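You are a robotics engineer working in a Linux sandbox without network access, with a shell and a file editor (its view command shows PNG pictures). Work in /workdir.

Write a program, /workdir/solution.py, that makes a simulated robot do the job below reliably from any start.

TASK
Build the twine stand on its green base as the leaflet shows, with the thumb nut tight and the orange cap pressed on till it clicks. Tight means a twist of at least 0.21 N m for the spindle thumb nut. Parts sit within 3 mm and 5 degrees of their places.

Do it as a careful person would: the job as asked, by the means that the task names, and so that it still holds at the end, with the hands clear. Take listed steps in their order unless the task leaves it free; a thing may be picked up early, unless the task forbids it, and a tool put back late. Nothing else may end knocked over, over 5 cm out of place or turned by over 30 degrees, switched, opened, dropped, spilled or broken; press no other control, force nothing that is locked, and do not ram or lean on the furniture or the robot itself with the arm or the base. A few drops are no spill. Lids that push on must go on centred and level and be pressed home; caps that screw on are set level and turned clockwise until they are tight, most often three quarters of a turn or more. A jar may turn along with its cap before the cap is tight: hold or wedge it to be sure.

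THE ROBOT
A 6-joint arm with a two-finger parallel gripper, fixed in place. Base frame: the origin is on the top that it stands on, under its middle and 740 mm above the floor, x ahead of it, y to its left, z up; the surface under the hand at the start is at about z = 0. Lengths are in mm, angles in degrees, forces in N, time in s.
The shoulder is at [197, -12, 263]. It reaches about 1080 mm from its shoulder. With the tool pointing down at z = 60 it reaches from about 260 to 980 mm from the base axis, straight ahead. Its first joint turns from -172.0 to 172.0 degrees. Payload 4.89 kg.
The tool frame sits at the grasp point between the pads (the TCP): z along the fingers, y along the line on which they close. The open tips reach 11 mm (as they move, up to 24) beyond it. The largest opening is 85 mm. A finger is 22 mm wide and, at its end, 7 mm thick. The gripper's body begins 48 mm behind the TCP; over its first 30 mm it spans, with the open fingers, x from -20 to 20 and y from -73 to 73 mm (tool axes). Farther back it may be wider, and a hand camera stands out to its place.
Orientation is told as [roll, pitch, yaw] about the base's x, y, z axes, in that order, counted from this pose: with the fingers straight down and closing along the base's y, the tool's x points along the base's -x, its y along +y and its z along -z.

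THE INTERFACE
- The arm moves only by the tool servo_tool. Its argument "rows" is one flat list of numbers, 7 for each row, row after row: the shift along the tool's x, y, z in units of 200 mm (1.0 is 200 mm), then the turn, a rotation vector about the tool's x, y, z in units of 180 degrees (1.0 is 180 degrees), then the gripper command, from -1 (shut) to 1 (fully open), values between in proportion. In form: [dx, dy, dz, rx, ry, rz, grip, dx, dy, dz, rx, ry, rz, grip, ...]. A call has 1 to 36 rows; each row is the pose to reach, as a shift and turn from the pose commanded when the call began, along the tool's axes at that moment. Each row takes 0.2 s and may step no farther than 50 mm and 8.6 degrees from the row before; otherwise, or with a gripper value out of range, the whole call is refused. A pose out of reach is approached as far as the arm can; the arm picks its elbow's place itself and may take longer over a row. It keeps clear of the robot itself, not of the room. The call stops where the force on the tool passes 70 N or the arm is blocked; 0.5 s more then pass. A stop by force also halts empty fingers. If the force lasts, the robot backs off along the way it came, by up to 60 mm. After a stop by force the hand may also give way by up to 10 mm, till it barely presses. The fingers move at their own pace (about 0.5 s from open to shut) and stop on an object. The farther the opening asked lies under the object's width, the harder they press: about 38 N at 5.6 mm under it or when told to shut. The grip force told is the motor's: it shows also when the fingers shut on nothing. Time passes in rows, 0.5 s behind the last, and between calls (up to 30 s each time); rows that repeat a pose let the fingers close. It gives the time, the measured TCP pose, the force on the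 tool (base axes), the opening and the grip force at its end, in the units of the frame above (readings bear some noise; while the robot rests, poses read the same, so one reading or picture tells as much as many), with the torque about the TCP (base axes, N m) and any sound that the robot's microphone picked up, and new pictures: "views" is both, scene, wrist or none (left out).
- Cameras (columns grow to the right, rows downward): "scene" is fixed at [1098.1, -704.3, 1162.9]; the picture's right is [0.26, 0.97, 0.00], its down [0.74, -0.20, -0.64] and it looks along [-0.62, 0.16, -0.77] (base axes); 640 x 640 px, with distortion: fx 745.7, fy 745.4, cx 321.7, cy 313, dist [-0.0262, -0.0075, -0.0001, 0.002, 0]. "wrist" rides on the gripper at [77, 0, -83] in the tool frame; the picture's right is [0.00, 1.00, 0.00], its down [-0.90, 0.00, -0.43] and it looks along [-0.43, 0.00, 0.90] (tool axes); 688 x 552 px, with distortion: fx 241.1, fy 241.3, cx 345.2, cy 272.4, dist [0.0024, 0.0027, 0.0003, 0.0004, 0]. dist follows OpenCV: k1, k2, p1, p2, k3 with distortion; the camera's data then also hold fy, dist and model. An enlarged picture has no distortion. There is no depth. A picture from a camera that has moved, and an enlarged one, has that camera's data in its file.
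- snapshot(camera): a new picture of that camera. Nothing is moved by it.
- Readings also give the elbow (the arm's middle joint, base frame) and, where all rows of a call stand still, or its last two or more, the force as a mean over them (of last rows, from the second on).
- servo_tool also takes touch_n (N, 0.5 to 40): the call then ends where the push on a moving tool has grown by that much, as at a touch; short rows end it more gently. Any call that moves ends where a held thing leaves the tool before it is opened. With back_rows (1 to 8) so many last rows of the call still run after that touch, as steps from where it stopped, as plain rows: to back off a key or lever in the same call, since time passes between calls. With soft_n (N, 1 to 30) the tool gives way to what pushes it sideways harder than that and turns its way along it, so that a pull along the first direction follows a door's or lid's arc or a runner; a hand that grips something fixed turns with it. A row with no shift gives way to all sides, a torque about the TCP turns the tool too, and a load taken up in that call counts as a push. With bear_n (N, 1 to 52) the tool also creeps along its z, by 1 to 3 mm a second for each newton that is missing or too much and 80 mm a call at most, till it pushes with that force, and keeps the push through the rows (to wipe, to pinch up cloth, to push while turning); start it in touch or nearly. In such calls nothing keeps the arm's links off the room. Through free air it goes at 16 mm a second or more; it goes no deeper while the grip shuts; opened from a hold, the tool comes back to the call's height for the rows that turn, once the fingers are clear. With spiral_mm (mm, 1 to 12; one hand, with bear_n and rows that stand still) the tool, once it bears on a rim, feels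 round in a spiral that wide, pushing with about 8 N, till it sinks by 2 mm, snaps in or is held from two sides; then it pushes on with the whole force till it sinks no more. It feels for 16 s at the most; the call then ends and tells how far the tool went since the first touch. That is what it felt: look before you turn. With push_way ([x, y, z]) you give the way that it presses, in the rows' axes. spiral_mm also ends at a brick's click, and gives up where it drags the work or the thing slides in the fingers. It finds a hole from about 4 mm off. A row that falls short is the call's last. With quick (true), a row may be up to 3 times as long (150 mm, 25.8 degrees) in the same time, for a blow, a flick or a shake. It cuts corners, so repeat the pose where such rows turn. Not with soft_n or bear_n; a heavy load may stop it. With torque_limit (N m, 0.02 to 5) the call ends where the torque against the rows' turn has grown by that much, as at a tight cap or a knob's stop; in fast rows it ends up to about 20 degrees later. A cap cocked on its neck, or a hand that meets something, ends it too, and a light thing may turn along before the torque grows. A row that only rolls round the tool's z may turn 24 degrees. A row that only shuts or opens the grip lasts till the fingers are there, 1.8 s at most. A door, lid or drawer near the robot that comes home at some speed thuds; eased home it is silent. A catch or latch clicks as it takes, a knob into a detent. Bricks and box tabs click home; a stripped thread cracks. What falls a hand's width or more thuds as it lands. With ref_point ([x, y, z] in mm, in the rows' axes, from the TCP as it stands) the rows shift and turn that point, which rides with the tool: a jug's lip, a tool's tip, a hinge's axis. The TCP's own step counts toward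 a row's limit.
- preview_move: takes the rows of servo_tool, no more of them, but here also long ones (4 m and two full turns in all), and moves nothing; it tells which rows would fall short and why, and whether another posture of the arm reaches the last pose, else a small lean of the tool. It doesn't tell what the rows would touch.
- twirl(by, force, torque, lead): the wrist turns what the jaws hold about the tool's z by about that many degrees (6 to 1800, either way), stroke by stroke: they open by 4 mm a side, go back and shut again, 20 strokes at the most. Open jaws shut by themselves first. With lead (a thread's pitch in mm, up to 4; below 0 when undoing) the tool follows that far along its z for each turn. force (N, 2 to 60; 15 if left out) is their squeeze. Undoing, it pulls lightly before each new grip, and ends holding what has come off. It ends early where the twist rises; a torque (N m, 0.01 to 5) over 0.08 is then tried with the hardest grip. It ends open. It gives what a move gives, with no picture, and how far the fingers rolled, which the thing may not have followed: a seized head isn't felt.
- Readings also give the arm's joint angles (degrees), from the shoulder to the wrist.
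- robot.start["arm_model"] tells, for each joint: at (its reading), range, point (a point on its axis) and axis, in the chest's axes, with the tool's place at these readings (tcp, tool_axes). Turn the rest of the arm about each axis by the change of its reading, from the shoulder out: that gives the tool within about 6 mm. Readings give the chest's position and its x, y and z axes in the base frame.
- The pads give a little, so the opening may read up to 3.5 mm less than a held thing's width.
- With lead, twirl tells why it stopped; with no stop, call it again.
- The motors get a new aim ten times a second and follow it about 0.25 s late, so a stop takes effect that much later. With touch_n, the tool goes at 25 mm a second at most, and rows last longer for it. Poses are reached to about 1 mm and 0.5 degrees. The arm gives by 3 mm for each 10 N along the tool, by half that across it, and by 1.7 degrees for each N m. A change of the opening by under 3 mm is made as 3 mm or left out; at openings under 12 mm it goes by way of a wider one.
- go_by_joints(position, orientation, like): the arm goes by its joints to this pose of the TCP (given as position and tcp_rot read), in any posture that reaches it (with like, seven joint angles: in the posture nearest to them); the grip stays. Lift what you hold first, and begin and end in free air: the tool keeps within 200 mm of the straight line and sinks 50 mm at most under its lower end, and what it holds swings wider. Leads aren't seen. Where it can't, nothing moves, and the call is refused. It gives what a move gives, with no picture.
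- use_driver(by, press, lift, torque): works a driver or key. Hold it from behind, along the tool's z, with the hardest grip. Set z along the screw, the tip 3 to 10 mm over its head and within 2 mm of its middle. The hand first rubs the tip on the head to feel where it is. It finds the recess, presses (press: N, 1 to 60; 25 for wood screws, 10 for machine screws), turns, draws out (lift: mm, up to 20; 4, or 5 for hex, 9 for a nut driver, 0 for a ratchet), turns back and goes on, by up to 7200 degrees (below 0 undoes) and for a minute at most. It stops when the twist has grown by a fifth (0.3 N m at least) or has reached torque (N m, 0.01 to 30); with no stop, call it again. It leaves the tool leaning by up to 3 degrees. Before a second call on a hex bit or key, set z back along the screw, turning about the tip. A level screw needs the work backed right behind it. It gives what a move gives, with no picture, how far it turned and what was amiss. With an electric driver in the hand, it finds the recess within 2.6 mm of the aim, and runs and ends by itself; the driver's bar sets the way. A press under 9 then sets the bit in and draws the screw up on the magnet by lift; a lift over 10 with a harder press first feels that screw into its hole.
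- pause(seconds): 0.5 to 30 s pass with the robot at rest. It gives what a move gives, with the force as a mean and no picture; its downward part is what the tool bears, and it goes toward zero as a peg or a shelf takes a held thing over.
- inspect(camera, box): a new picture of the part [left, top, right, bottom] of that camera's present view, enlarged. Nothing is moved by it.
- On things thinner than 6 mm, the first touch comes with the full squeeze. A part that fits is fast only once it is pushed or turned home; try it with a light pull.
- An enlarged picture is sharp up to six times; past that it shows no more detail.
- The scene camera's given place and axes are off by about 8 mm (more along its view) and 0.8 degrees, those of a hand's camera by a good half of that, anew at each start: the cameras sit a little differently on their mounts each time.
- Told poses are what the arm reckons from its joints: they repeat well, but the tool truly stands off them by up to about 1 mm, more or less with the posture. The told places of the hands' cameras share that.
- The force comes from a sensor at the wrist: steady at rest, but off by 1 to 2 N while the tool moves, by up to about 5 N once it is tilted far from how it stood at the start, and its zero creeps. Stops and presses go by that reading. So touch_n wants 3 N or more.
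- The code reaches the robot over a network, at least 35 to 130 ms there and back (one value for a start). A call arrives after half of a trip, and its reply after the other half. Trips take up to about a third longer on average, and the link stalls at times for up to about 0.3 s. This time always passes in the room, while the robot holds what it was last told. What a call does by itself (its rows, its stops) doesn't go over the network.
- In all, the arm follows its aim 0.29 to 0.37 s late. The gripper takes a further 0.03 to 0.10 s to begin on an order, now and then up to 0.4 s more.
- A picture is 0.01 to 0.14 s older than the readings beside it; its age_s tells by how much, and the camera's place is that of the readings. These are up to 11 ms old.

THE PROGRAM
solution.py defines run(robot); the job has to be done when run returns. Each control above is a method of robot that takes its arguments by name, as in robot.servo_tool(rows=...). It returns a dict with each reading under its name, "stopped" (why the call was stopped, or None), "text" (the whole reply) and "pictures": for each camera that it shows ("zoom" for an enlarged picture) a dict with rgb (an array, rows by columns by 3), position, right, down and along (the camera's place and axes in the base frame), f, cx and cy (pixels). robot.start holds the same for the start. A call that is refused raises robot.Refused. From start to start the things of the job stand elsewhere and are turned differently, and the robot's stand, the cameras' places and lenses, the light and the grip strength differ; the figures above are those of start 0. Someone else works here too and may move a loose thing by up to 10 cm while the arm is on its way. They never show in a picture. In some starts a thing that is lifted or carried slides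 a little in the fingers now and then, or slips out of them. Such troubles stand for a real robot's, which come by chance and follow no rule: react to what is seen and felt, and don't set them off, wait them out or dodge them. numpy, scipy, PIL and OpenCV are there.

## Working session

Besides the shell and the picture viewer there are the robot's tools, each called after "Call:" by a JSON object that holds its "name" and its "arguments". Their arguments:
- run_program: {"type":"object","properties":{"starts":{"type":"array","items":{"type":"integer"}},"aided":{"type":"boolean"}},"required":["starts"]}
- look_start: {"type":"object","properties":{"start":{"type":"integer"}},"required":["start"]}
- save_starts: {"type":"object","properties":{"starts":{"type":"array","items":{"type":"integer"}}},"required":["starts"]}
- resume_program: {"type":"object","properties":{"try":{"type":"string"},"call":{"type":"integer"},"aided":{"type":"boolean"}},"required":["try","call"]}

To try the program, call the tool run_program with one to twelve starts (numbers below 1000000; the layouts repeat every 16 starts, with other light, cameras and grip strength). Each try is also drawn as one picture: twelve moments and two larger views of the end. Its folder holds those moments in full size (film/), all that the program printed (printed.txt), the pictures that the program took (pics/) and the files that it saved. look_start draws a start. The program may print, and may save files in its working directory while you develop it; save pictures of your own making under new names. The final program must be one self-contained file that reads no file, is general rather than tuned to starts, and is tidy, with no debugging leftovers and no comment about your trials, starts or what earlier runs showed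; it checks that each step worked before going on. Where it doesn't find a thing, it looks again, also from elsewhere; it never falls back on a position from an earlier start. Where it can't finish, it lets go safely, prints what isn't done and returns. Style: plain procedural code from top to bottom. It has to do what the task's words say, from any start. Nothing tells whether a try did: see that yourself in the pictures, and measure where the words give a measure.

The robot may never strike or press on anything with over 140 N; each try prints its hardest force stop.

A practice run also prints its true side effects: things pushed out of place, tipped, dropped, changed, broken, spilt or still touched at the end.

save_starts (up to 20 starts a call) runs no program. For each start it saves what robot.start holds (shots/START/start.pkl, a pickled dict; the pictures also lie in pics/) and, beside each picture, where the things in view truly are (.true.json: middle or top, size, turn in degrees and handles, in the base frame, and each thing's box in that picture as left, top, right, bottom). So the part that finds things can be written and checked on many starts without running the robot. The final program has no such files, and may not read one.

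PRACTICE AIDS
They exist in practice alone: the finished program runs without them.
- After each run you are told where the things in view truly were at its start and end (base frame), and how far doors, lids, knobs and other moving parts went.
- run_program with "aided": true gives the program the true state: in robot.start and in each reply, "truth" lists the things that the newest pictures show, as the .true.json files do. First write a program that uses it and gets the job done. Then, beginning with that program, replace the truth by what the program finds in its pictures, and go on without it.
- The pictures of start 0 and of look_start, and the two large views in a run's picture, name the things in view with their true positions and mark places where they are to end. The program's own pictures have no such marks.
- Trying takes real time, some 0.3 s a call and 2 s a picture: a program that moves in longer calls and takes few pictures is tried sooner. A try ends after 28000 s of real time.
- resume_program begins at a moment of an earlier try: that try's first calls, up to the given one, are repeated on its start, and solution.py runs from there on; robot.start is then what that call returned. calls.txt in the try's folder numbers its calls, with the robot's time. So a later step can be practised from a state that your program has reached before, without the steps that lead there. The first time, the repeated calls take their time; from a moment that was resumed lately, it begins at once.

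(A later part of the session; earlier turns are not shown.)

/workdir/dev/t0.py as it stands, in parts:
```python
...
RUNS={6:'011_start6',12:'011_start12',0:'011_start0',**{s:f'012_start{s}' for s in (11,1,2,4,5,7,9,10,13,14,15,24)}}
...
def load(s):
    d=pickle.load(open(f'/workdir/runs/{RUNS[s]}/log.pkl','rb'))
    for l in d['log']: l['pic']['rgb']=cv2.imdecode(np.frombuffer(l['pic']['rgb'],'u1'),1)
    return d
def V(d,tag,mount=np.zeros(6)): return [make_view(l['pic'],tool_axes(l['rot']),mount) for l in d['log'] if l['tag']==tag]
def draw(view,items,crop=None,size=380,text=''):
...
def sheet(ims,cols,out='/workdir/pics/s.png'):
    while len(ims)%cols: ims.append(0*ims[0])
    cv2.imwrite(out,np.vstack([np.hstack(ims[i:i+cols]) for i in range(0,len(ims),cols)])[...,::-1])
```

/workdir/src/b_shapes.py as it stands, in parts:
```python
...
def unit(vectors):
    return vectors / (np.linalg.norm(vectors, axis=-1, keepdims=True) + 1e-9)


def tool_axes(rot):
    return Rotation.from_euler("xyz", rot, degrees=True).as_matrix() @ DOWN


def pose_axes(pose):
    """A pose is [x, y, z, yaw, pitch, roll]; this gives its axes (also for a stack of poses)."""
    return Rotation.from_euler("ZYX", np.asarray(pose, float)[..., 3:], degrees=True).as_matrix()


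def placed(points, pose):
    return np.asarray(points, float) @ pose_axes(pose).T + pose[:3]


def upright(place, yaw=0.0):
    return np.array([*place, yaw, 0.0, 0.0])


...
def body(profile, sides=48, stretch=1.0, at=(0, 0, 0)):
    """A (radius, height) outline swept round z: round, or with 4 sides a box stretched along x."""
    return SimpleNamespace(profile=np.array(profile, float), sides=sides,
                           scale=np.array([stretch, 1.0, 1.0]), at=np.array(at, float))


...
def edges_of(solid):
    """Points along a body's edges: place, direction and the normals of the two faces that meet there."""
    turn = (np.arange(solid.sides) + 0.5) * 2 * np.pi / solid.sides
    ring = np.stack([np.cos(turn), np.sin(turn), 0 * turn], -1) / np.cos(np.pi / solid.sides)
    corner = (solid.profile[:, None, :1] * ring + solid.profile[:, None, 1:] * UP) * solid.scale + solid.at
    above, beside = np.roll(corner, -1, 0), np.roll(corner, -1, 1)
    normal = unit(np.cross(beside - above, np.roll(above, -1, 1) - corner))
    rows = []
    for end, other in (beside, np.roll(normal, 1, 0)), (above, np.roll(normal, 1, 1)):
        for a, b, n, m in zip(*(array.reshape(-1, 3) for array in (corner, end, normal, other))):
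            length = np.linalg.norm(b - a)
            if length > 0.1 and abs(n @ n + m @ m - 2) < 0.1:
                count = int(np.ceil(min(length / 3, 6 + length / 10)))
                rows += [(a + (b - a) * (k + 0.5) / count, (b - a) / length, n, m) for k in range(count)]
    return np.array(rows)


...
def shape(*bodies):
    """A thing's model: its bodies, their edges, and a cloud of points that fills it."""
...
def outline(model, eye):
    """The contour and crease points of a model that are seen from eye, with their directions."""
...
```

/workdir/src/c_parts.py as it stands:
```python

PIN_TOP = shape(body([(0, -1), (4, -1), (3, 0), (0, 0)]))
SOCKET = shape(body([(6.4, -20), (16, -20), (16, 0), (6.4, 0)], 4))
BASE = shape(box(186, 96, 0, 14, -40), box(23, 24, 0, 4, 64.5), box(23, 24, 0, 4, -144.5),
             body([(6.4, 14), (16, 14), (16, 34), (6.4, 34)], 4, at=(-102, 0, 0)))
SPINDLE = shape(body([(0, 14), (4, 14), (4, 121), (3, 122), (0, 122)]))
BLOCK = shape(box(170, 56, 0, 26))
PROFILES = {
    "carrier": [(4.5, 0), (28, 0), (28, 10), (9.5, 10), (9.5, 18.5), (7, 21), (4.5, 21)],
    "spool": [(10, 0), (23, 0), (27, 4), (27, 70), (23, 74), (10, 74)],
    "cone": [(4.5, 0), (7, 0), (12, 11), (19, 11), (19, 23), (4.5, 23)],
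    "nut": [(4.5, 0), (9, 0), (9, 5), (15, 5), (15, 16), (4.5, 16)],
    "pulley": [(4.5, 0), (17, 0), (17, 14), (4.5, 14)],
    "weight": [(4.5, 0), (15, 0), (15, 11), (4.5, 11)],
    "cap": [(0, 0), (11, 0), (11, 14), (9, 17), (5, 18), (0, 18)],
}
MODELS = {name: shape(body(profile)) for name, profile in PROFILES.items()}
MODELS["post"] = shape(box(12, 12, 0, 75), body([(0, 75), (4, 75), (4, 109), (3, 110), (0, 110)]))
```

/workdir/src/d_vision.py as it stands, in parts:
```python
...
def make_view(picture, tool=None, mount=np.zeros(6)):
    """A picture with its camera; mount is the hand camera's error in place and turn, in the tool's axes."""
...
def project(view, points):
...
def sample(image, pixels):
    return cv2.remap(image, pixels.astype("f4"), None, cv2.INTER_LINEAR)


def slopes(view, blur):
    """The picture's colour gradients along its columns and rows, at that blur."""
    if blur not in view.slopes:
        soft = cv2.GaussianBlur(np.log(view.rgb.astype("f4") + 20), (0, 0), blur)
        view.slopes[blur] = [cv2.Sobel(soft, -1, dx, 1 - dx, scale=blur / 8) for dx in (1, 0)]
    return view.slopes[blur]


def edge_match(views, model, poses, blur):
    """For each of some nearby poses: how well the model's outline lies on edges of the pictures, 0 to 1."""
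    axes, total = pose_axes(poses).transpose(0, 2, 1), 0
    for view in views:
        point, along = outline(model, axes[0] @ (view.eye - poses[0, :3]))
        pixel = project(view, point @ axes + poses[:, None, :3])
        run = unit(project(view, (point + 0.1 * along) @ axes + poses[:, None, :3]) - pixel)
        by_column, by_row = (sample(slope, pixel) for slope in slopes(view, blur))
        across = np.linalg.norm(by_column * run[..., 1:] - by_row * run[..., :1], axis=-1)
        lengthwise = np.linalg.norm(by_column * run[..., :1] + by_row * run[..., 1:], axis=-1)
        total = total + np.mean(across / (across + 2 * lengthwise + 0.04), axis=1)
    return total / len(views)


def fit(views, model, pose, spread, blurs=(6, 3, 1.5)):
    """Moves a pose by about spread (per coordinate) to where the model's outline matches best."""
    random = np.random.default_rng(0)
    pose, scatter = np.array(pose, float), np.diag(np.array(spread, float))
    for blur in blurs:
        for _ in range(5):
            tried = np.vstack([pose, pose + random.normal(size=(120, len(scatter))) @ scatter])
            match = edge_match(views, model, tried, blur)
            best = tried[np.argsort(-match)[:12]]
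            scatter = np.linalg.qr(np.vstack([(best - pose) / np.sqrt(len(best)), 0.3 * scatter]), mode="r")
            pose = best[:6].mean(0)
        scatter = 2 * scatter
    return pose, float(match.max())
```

View /workdir/pics/s.png

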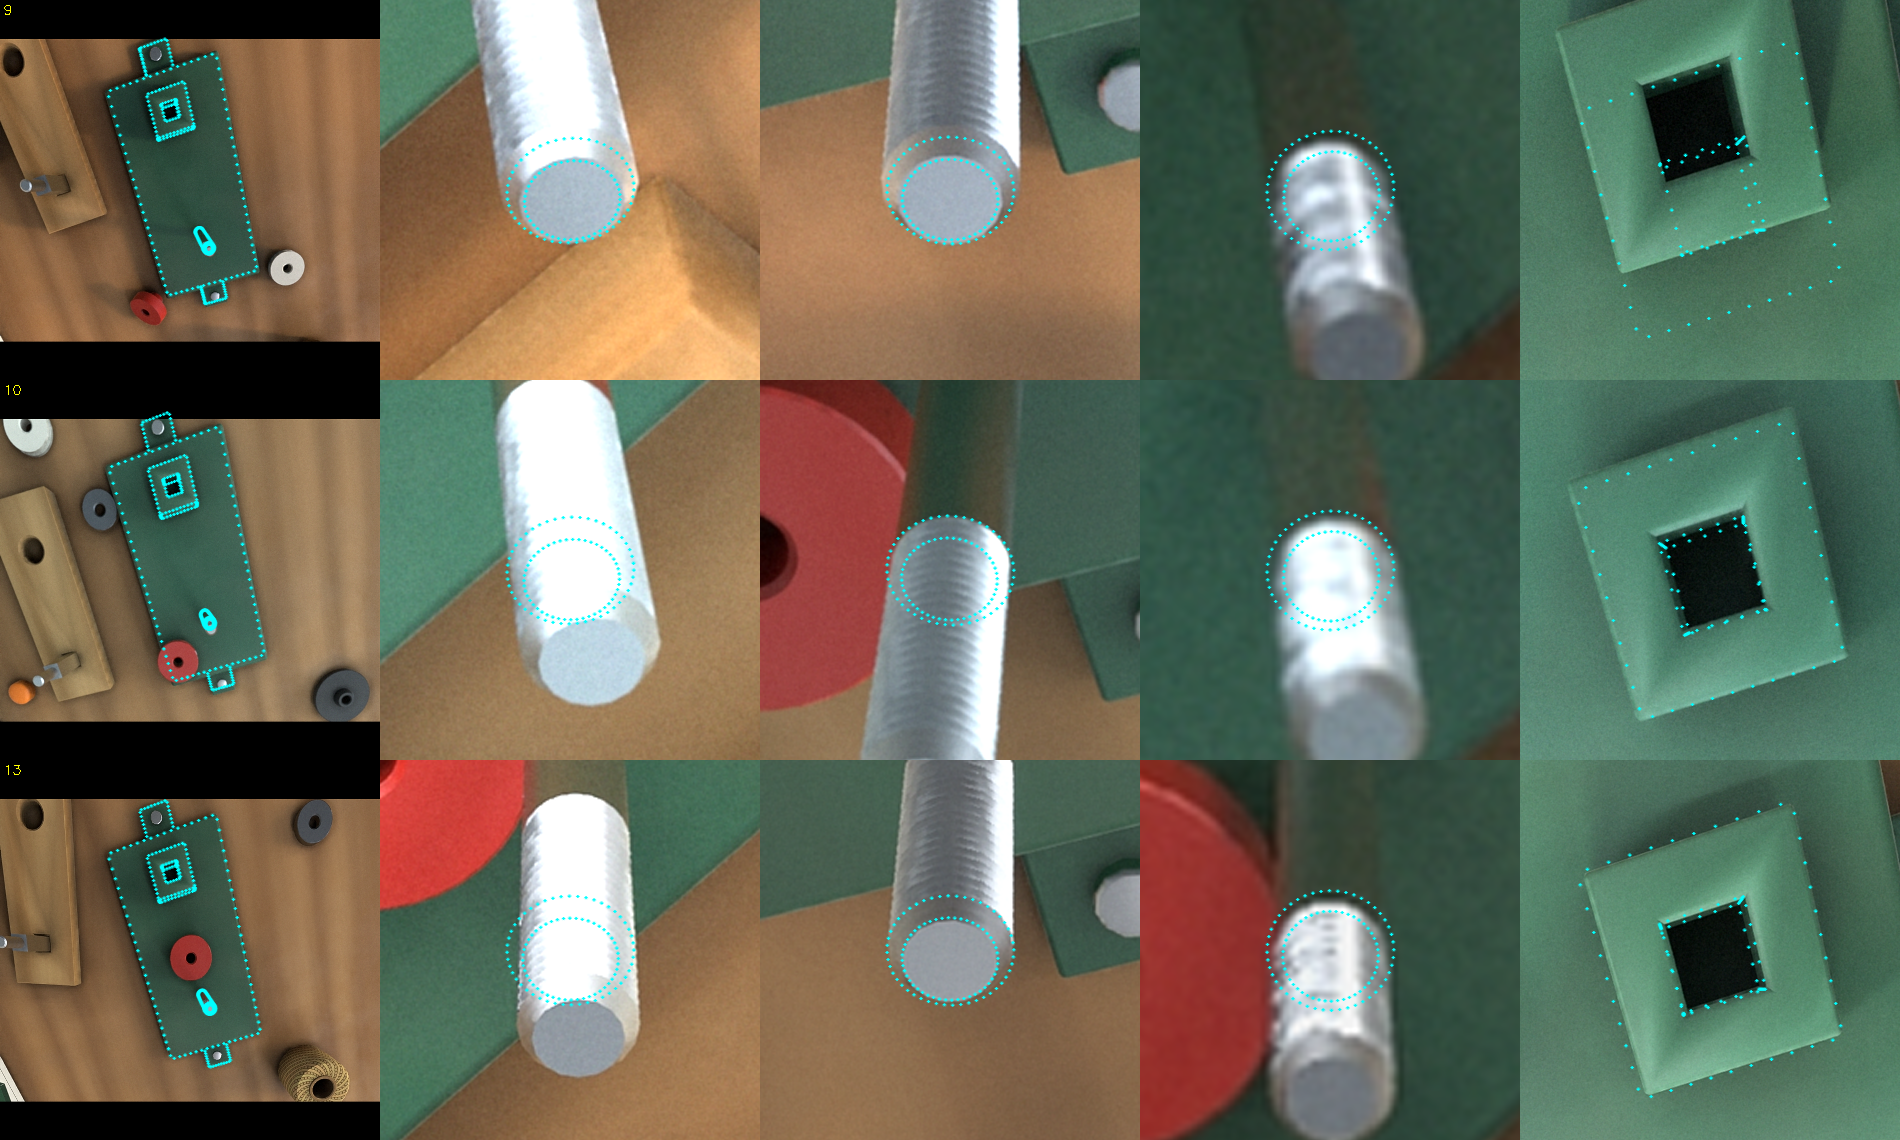

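```bash
cd /workdir; python3 - <<'E'
import re
s=open('src/b_shapes.py').read()
s=s.replace('(b - a) / length, n, m)','(b - a) / count, n, m)').replace("place, direction and the normals","place, stretch of edge and the normals")
open('src/b_shapes.py','w').write(s)
s=open('src/d_vision.py').read()
a=s.index('def edge_match')
s=s[:a]+'''def edge_match(views, model, poses, blur):
    """For each of some nearby poses: how well the model's outline lies on edges of the pictures, 0 to 1."""
    axes, total = pose_axes(poses).transpose(0, 2, 1), 0
    for view in views:
        point, along = outline(model, axes[0] @ (view.eye - poses[0, :3]))
        pixel = project(view, point @ axes + poses[:, None, :3])
        run = project(view, placed(point + along, poses[0])) - pixel[0]
        weight, run = np.linalg.norm(run, axis=1) + 1e-6, unit(run).astype("f4")
        by_column, by_row = (sample(slope, pixel) for slope in slopes(view, blur))
        across = np.linalg.norm(by_column * run[:, 1:] - by_row * run[:, :1], axis=-1)
        lengthwise = np.linalg.norm(by_column * run[:, :1] + by_row * run[:, 1:], axis=-1)
        total = total + across / (across + 2 * lengthwise + 0.05) @ weight / weight.sum()
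    return total / len(views)


def fit(views, model, pose, spread, blurs=(5, 3, 1.5)):
    """Moves a pose by about spread (per coordinate) to where the model's outline matches best."""
    random = np.random.default_rng(0)
    pose, scatter, count = np.array(pose, float), np.diag(np.array(spread, float)), 1000
    for blur in blurs:
        for _ in range(5):
            tried = np.vstack([pose, pose + random.normal(size=(count, len(scatter))) @ scatter])
            match = edge_match(views, model, tried, blur)
            best = tried[np.argsort(-match)[:10]]
            scatter = np.linalg.qr(np.vstack([(best - best[0]) / 4, 0.25 * scatter]), mode="r")
            pose, count = best[0], 150
        scatter = 2 * scatter
    return best.mean(0), float(match.max())


def calibrate(shots, base):
    """The hand camera's mount error and the base's pose, from pictures of the socket and the spindle's tip."""
    marks = {"socket": (SOCKET, [-102, 0, 34]), "tip": (PIN_TOP, [0, 0, 122.3])}
    state = np.r_[np.zeros(6), base[:4], 0, 0, 0]
    start, trust = state.copy(), np.array([3, 3, 3, 0.4, 0.4, 0.4, 20, 20, 1, 0.3, 0.5, 0.5, 0.5])

    def place(state, name):
        return placed(marks[name][1], upright(state[6:9], state[9])) + (state[10:] if name == "tip" else 0)

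    def misses(state, sightings):
        gaps = []
        for picture, tool, name, pixel in sightings:
            view, point = make_view(picture, tool, state[:6]), place(state, name)
            gaps += [*(project(view, point) - pixel) * np.linalg.norm(point - view.eye) / view.f / 0.2]
        return np.r_[gaps, (state - start) / trust]

    for names, spread in (["socket"], 6), (["socket", "tip"], 0.7):
        sightings = []
        for picture, tool in shots:
            view = make_view(picture, tool, state[:6])
            for name in names:
                if in_view(view, place(state, name), 40):
                    guess = upright(place(state, name), state[9])
                    pose, match = fit([view], marks[name][0], guess, [spread, spread, 0, 0.3, 0, 0])
                    sightings += [(picture, tool, name, project(view, pose[:3]))]
        result = least_squares(misses, state, args=(sightings,), loss="soft_l1")
        state = result.x
    return state[:6], upright(state[6:9], state[9]), state, result.fun


def in_view(view, point, margin=0):
    column, row = project(view, point)
    return margin < column < view.rgb.shape[1] - margin and margin < row < view.rgb.shape[0] - margin

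'''
open('src/d_vision.py','w').write(s)
s=open('src/c_parts.py').read()
s=s.replace("SOCKET = shape(body([(6.4, -20), (16, -20), (16, 0), (6.4, 0)], 4))","SOCKET = shape(body([(6.3, -20), (16, -20), (16, 0), (7.3, 0), (6.3, -1)], 4))")
s=s.replace("PIN_TOP = shape(body([(0, -1), (4, -1), (3, 0), (0, 0)]))","PIN_TOP = shape(body([(0, -17), (4, -17), (4, -1), (3, 0), (0, 0)]))")
open('src/c_parts.py','w').write(s)
E
cat > dev/t1.py <<'E'
exec(open('/workdir/dev/t0.py').read())
ims=[];CAL={}
for s in RUNS:
    d=load(s); c,a,so,sp=d['base']
    t=time.time()
    z=V(d,'overzoom'); p,m=fit(z,BASE,upright([*sp[:2],0],a),[5,5,0,3,0,0])
    shots=[(l['pic'],tool_axes(l['rot'])) for l in d['log'] if l['tag'] in ('overzoom','high','tip','socket')]
    mount,b,st,res=calibrate(shots,p); print(s,'%.2f'%m,st,'res',np.sqrt(np.mean(res[:-13]**2)).round(2)*.2,np.abs(res[:-13]).max().round(2)*.2,round(time.time()-t,1))
    CAL[s]=(mount,b,st)
    if s in (9,10,13,24):
        for v in V(d,'tip',mount)[:2]+V(d,'high',mount)[:1]:
            ims.append(draw(v,[(PIN_TOP,upright(b[:3]+st[10:]+[0,0,122.3]))],1.3))
        for v in V(d,'socket',mount)[:2]: ims.append(draw(v,[(SOCKET,upright(placed([-102,0,34],b),b[3]))],1.2))
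sheet(ims,5); pickle.dump(CAL,open('/workdir/dev/cal.pkl','wb'))
E
time python3 dev/t1.py
```

```text
6 0.67 [  -2.72   -0.95   -5.85   -0.18   -0.17   -0.23  703.83 -187.28   -0.29    0.13    0.13    0.01   -0.22] res 0.934 2.8800000000000003 1.7
12 0.59 [   0.48   -1.05   -3.2    -0.91    0.04   -0.12  705.95 -188.12   -0.21    0.14    0.01   -0.14   -0.2 ] res 0.9220000000000002 2.74 1.6
0 0.57 [  -0.49   -2.77   -0.65   -0.39    0.34    0.21  295.33 -560.11   -0.12  315.26   -0.18   -0.44   -0.53] res 0.8220000000000001 2.5280000000000005 1.5
11 0.62 [   1.57    3.19   -3.41   -0.26   -0.23   -0.28  793.66 -213.15   -0.23  180.23   -0.32   -0.12   -0.12] res 0.91 2.712 1.7
1 0.59 [   6.23    1.16   -1.49   -0.28    0.48   -0.24  704.28 -187.06   -0.27   -0.15    0.19   -0.14   -0.41] res 0.718 2.218 1.6
2 0.43 [  -6.93   -2.14    5.51   -0.31   -0.5    -0.13  605.5  -236.68    0.29    0.37    0.07   -0.24   -0.14] res 1.06 2.7880000000000003 1.8
4 0.65 [   3.59   -0.66   -9.73    0.15   -0.15   -0.43  295.81 -560.92   -0.3   315.09   -0.05   -0.11   -0.18] res 0.6940000000000001 2.4280000000000004 1.6
5 0.61 [  -2.4     0.45   -3.84   -0.12    0.06   -0.53  705.11 -187.86   -0.39   -0.05    0.04    0.19   -0.4 ] res 0.8460000000000001 2.728 1.8
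7 0.60 [  1.29   3.04   0.14  -0.16  -0.25   0.29 844.61  37.21  -0.03 180.17   0.29   0.34   1.4 ] res 0.634 2.7800000000000002 1.8
9 0.53 [  -2.84   -9.81    3.      0.13    0.12   -0.58  704.33 -186.36    0.25    0.04    0.03    0.1    -0.82] res 0.776 2.084 1.7
10 0.46 [  -1.93   -0.14    7.66   -0.15   -0.17    0.07  704.66 -186.98    0.32    0.22    0.19   -0.13   -0.08] res 0.9039999999999999 2.5820000000000003 1.7
13 0.63 [   2.53   -1.75   -8.82    0.11   -0.25   -0.57  705.05 -188.06   -0.33   -0.1     0.43    0.05   -0.56] res 0.684 2.49 1.7
14 0.62 [   0.94    0.9    -6.19    0.33   -0.21   -0.49  704.66 -186.51   -0.35    0.19   -0.1    -0.05    1.26] res 0.8640000000000001 2.87 1.7
15 0.59 [   4.21   -7.27   -2.29   -0.82    0.36   -0.53  653.25 -186.84   -0.21    0.07    0.36    0.01   -0.14] res 0.682 2.352 1.8
24 0.53 [  -1.49    0.01    2.98   -0.07    0.11   -0.3   704.98 -187.94    0.17    0.14    0.26    0.06   -1.12] res 0.684 2.258 2.3
real	0m29.993s
user	0m29.862s
sys	0m0.795s
```

View /workdir/pics/s.png

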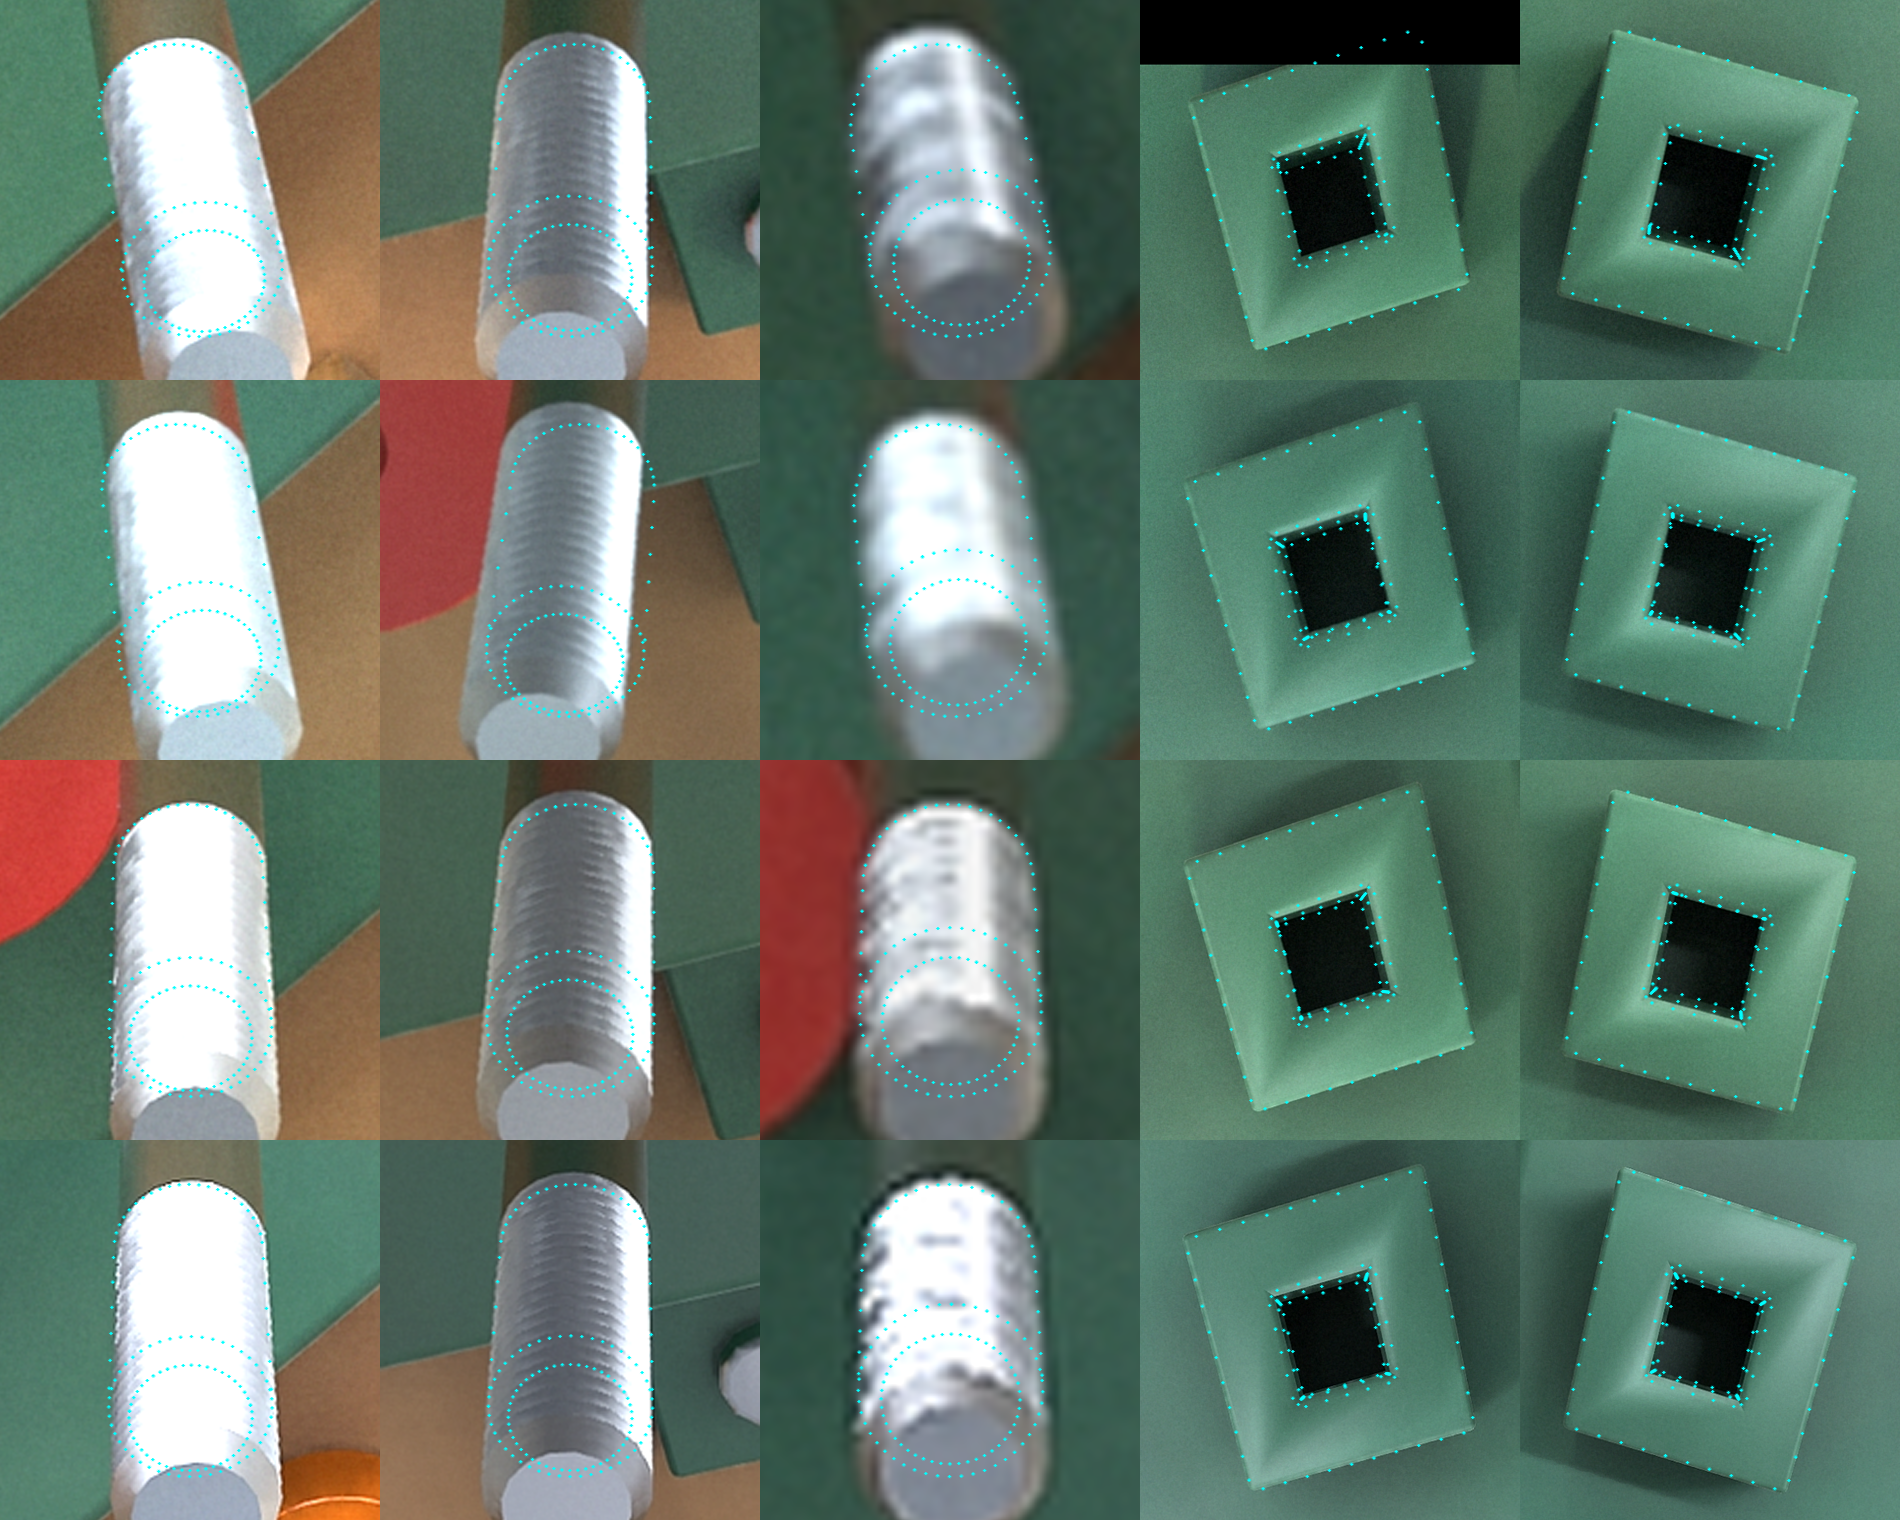

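```bash
cd /workdir; sed -i 's/(0, -17), (4, -17), (4, -1), (3, 0)/(0, -24), (4, -24), (4, -1.6), (3, 0)/' src/c_parts.py; time python3 dev/t1.py
```

```text
6 0.67 [  -2.03   -1.37   -4.28   -0.24   -0.35   -0.2   704.19 -187.54   -0.28   -0.02   -0.15   -0.21    4.  ] res 0.22999999999999998 0.6480000000000001 1.9
12 0.59 [   1.58   -1.06   -1.56   -0.9    -0.2    -0.13  706.14 -188.14   -0.12    0.09   -0.04   -0.22    4.28] res 0.8220000000000001 3.6340000000000003 1.6
0 0.57 [   0.44   -2.9     1.48   -0.4     0.1     0.15  295.56 -560.58    0.13  315.18   -0.52   -0.19    3.05] res 0.7200000000000001 3.2740000000000005 1.5
11 0.62 [   1.86    3.33   -2.8    -0.31   -0.3    -0.08  793.65 -212.76   -0.19  179.98    0.38    0.26    2.77] res 0.472 1.6480000000000001 1.7
1 0.59 [   6.85    1.16    0.12   -0.27    0.32   -0.24  704.67 -187.18   -0.08   -0.22    0.03   -0.25    3.09] res 0.458 1.294 1.6
2 0.43 [  -7.24   -1.27    7.93   -0.08   -0.44    0.05  605.53 -237.04    0.33    0.23   -0.13   -0.44    2.79] res 0.918 3.91 1.8
4 0.65 [   4.09   -0.68   -8.13    0.14   -0.28   -0.44  296.07 -561.12   -0.34  315.1    -0.28    0.1     5.17] res 0.36400000000000005 1.056 1.7
5 0.61 [  -1.12    0.82   -1.95   -0.03   -0.24   -0.47  705.38 -187.96   -0.21   -0.12   -0.24    0.08    4.11] res 0.36600000000000005 0.9820000000000001 1.6
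7 0.60 [  1.27   2.88  -0.02  -0.21  -0.23   0.32 844.61  37.34  -0.08 180.07   0.27   0.47   1.81] res 0.328 0.9720000000000001 1.8
9 0.53 [  -1.55  -10.1     6.2     0.03   -0.19   -0.51  704.89 -186.23    0.3    -0.03   -0.38   -0.      1.84] res 0.40599999999999997 0.852 1.7
10 0.46 [  -1.19    0.24    8.28   -0.05   -0.31    0.16  704.66 -187.18    0.35    0.12    0.     -0.28    3.71] res 1.014 3.566 1.9
13 0.63 [   3.9    -1.71   -6.49    0.12   -0.59   -0.48  705.4  -188.08   -0.23   -0.16   -0.12   -0.03    4.25] res 0.36600000000000005 1.292 1.8
14 0.62 [   1.01    0.65   -6.19    0.29   -0.22   -0.46  704.66 -186.58   -0.33    0.14   -0.39   -0.13    2.75] res 0.274 0.836 2.0
15 0.59 [   5.41   -7.04   -1.14   -0.77    0.1    -0.32  653.37 -186.95   -0.07   -0.04    0.     -0.17    3.36] res 0.418 1.236 1.7
24 0.53 [  -0.46    0.05    4.75   -0.05   -0.13   -0.3   705.27 -188.08    0.25    0.02   -0.07   -0.13    2.39] res 0.35600000000000004 0.9640000000000001 2.2
real	0m30.959s
user	0m30.818s
sys	0m0.864s
```

View /workdir/pics/s.png

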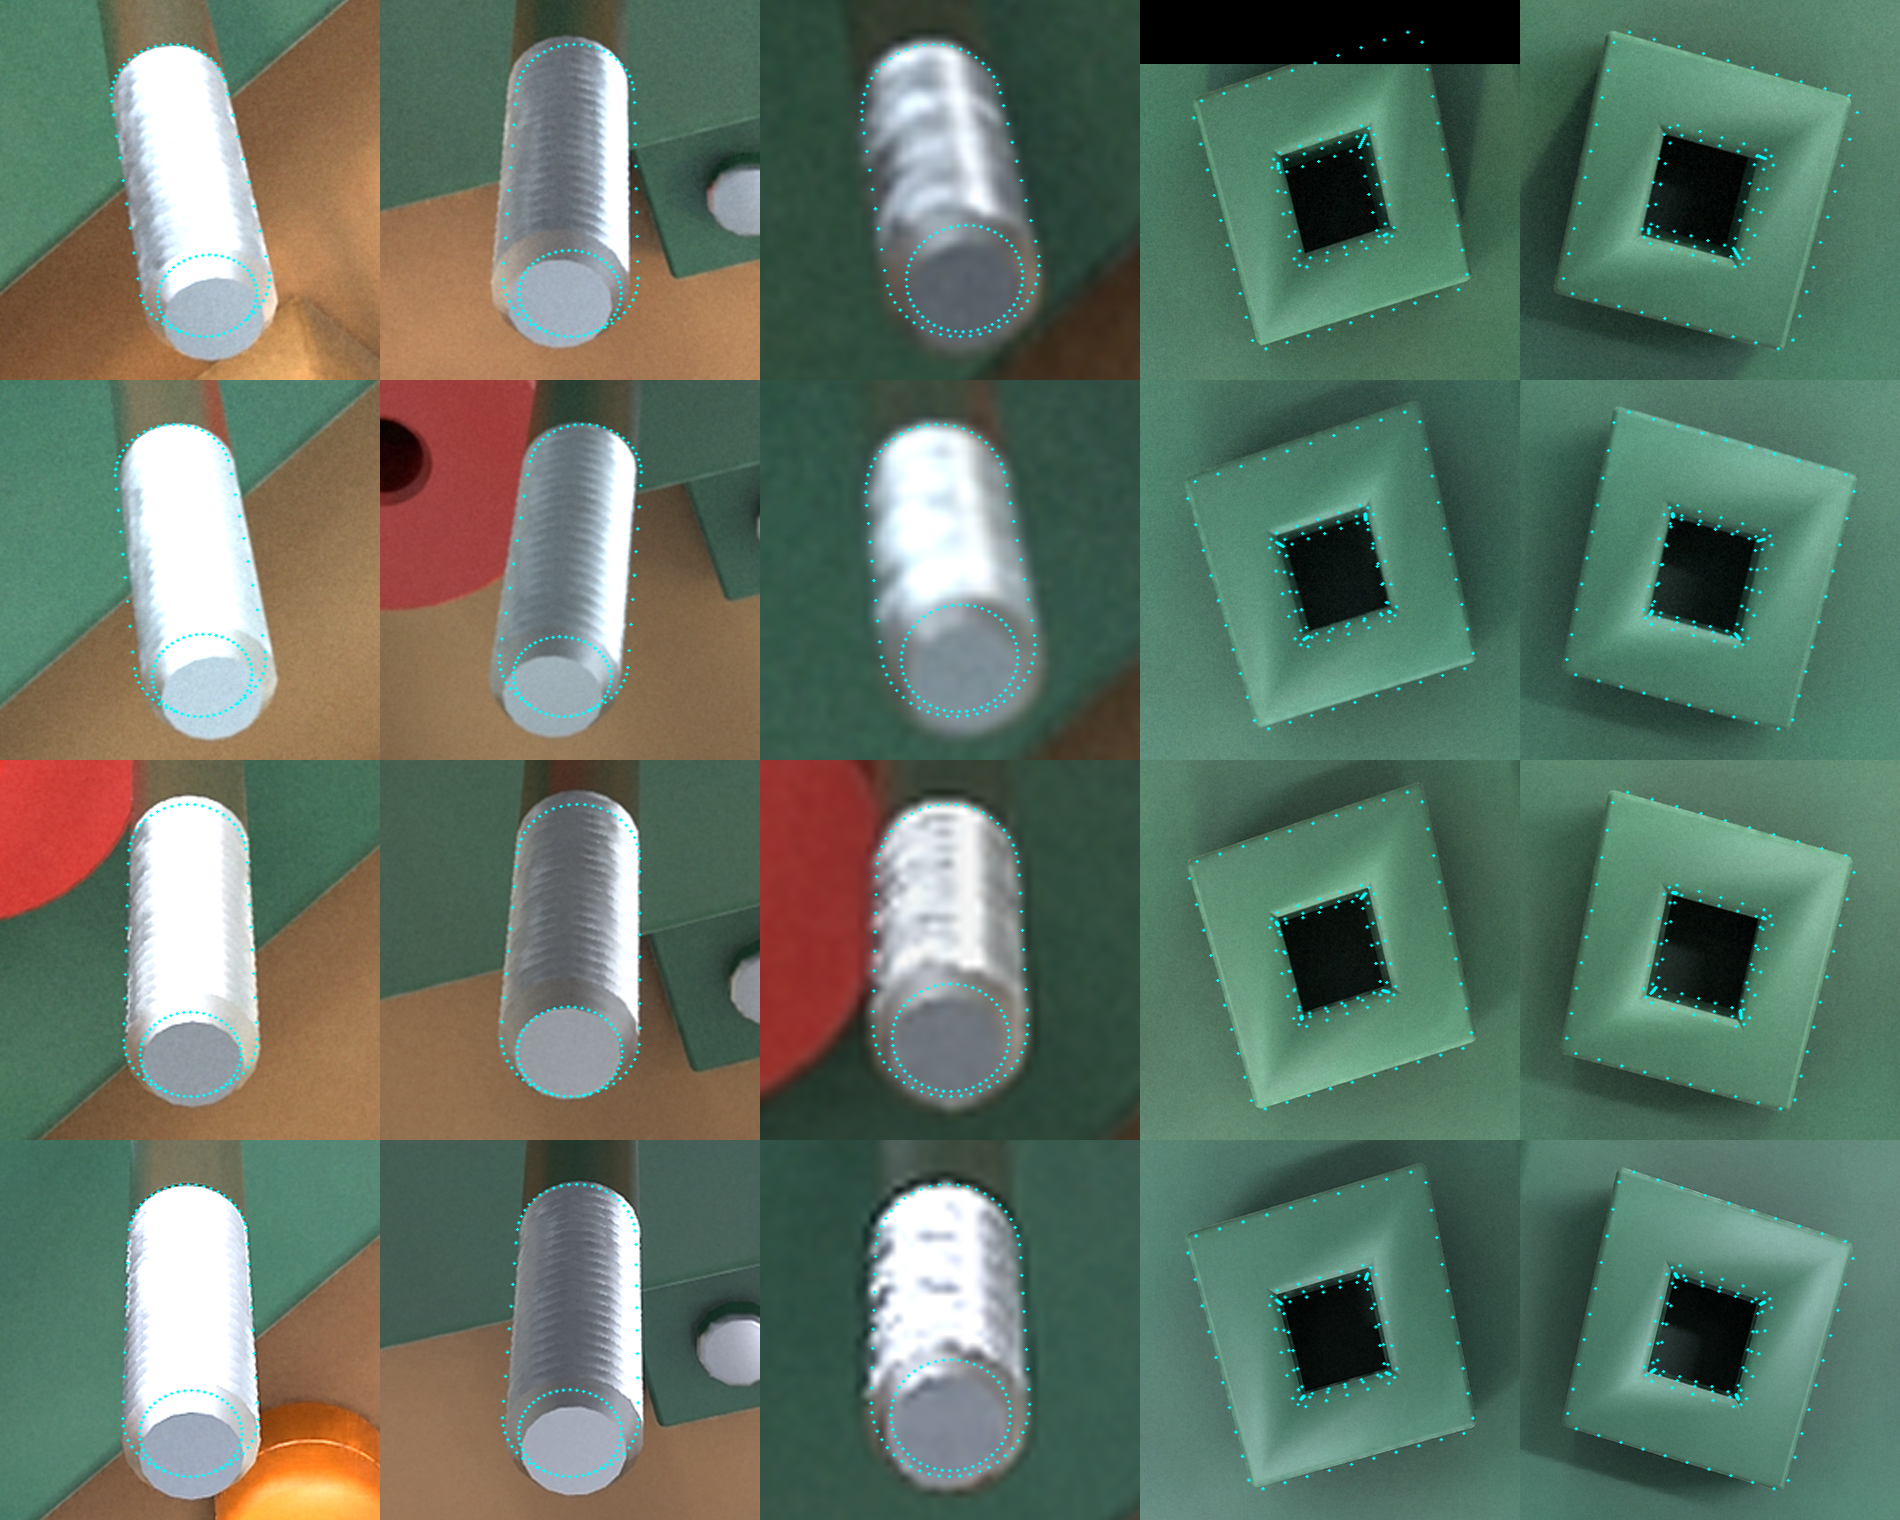

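```bash
cd /workdir; sed -i 's/np.array(\[3, 3, 3, 0.4, 0.4, 0.4, 20, 20, 1, 0.3, 0.5, 0.5, 0.5\])/np.array([4, 4, 4, 0.4, 0.4, 0.4, 20, 20, 1, 0.3, 0.5, 0.5, 5])/; s/\[0, 0, 122.3\]/[0, 0, 128]/' src/d_vision.py; sed -i 's/122\.3/128/' dev/t1.py;  sed -i 's/(0, -24), (4, -24), (4, -1.6), (3, 0)/(0, -25), (4, -25), (4, -1.6), (2.8, 0)/' src/c_parts.py; sed -i 's/for names, spread in (\["socket"\], 6), (\["socket", "tip"\], 0.7):/for names, spread in (["socket"], 6), (["socket", "tip"], 1.5), (["socket", "tip"], 0.5):/' src/d_vision.py; time python3 dev/t1.py
```

```text
6 0.67 [  -1.74   -1.19   -4.64   -0.19   -0.41   -0.17  704.02 -187.59   -0.22   -0.05   -0.05   -0.26   -1.06] res 0.20400000000000001 0.584 2.9
12 0.59 [   1.4    -0.75   -2.4    -0.83   -0.18   -0.04  706.02 -188.1    -0.09    0.12   -0.22   -0.17    1.14] res 0.292 0.908 2.5
0 0.57 [   0.34   -2.57    0.91   -0.33    0.13    0.27  295.53 -560.35   -0.01  315.23   -0.63   -0.13    0.09] res 0.282 1.2140000000000002 2.5
11 0.62 [   1.45    3.09   -3.34   -0.36   -0.23   -0.11  793.74 -212.63   -0.13  180.08    0.18    0.11   -1.66] res 0.442 1.344 2.8
1 0.59 [   6.6     1.21   -0.95   -0.26    0.35   -0.23  704.59 -187.11   -0.21   -0.15   -0.22   -0.14    1.17] res 0.41200000000000003 1.69 2.5
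2 0.43 [  -7.48   -1.96    6.91   -0.21   -0.41   -0.13  605.54 -237.14    0.27    0.18   -0.21   -0.51   -0.47] res 0.44400000000000006 1.534 2.7
4 0.65 [   3.92   -0.68   -8.85    0.15   -0.25   -0.45  295.93 -561.08   -0.23  315.08   -0.37    0.12    1.13] res 0.258 0.9140000000000001 2.5
5 0.61 [  -1.39    0.8    -2.7    -0.03   -0.19   -0.48  705.3  -187.85   -0.19   -0.11   -0.18    0.1     0.14] res 0.27799999999999997 0.9 2.7
7 0.60 [  1.23   2.88  -0.33  -0.21  -0.23   0.26 844.69  37.32  -0.1  180.12   0.2    0.4   -3.14] res 0.336 1.2560000000000002 2.6
9 0.53 [  -2.04  -10.21    5.5     0.02   -0.09   -0.6   704.68 -186.45    0.2    -0.02   -0.42    0.01   -1.63] res 0.35600000000000004 1.038 2.7
10 0.46 [  -2.1    -0.19    8.73   -0.13   -0.16    0.04  704.76 -187.29    0.31    0.08   -0.12   -0.33   -0.05] res 0.30200000000000005 0.852 2.5
13 0.63 [   3.48   -1.76   -6.79    0.14   -0.53   -0.5   705.43 -188.16   -0.13   -0.14   -0.19   -0.01   -0.43] res 0.31200000000000006 1.024 2.5
14 0.62 [   0.64    1.03   -7.85    0.34   -0.14   -0.28  704.47 -186.6    -0.26    0.12   -0.31   -0.16   -0.58] res 0.31400000000000006 1.278 2.7
15 0.59 [   4.94   -7.07   -1.54   -0.77    0.16   -0.33  653.43 -186.95   -0.04   -0.03   -0.08   -0.15    0.8 ] res 0.264 0.9279999999999999 2.4
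24 0.53 [  -0.66   -0.3     4.34   -0.13   -0.12   -0.37  705.27 -188.04    0.18    0.09   -0.23   -0.02   -0.59] res 0.262 0.9740000000000001 2.5
real	0m43.098s
user	0m42.884s
sys	0m1.216s
```

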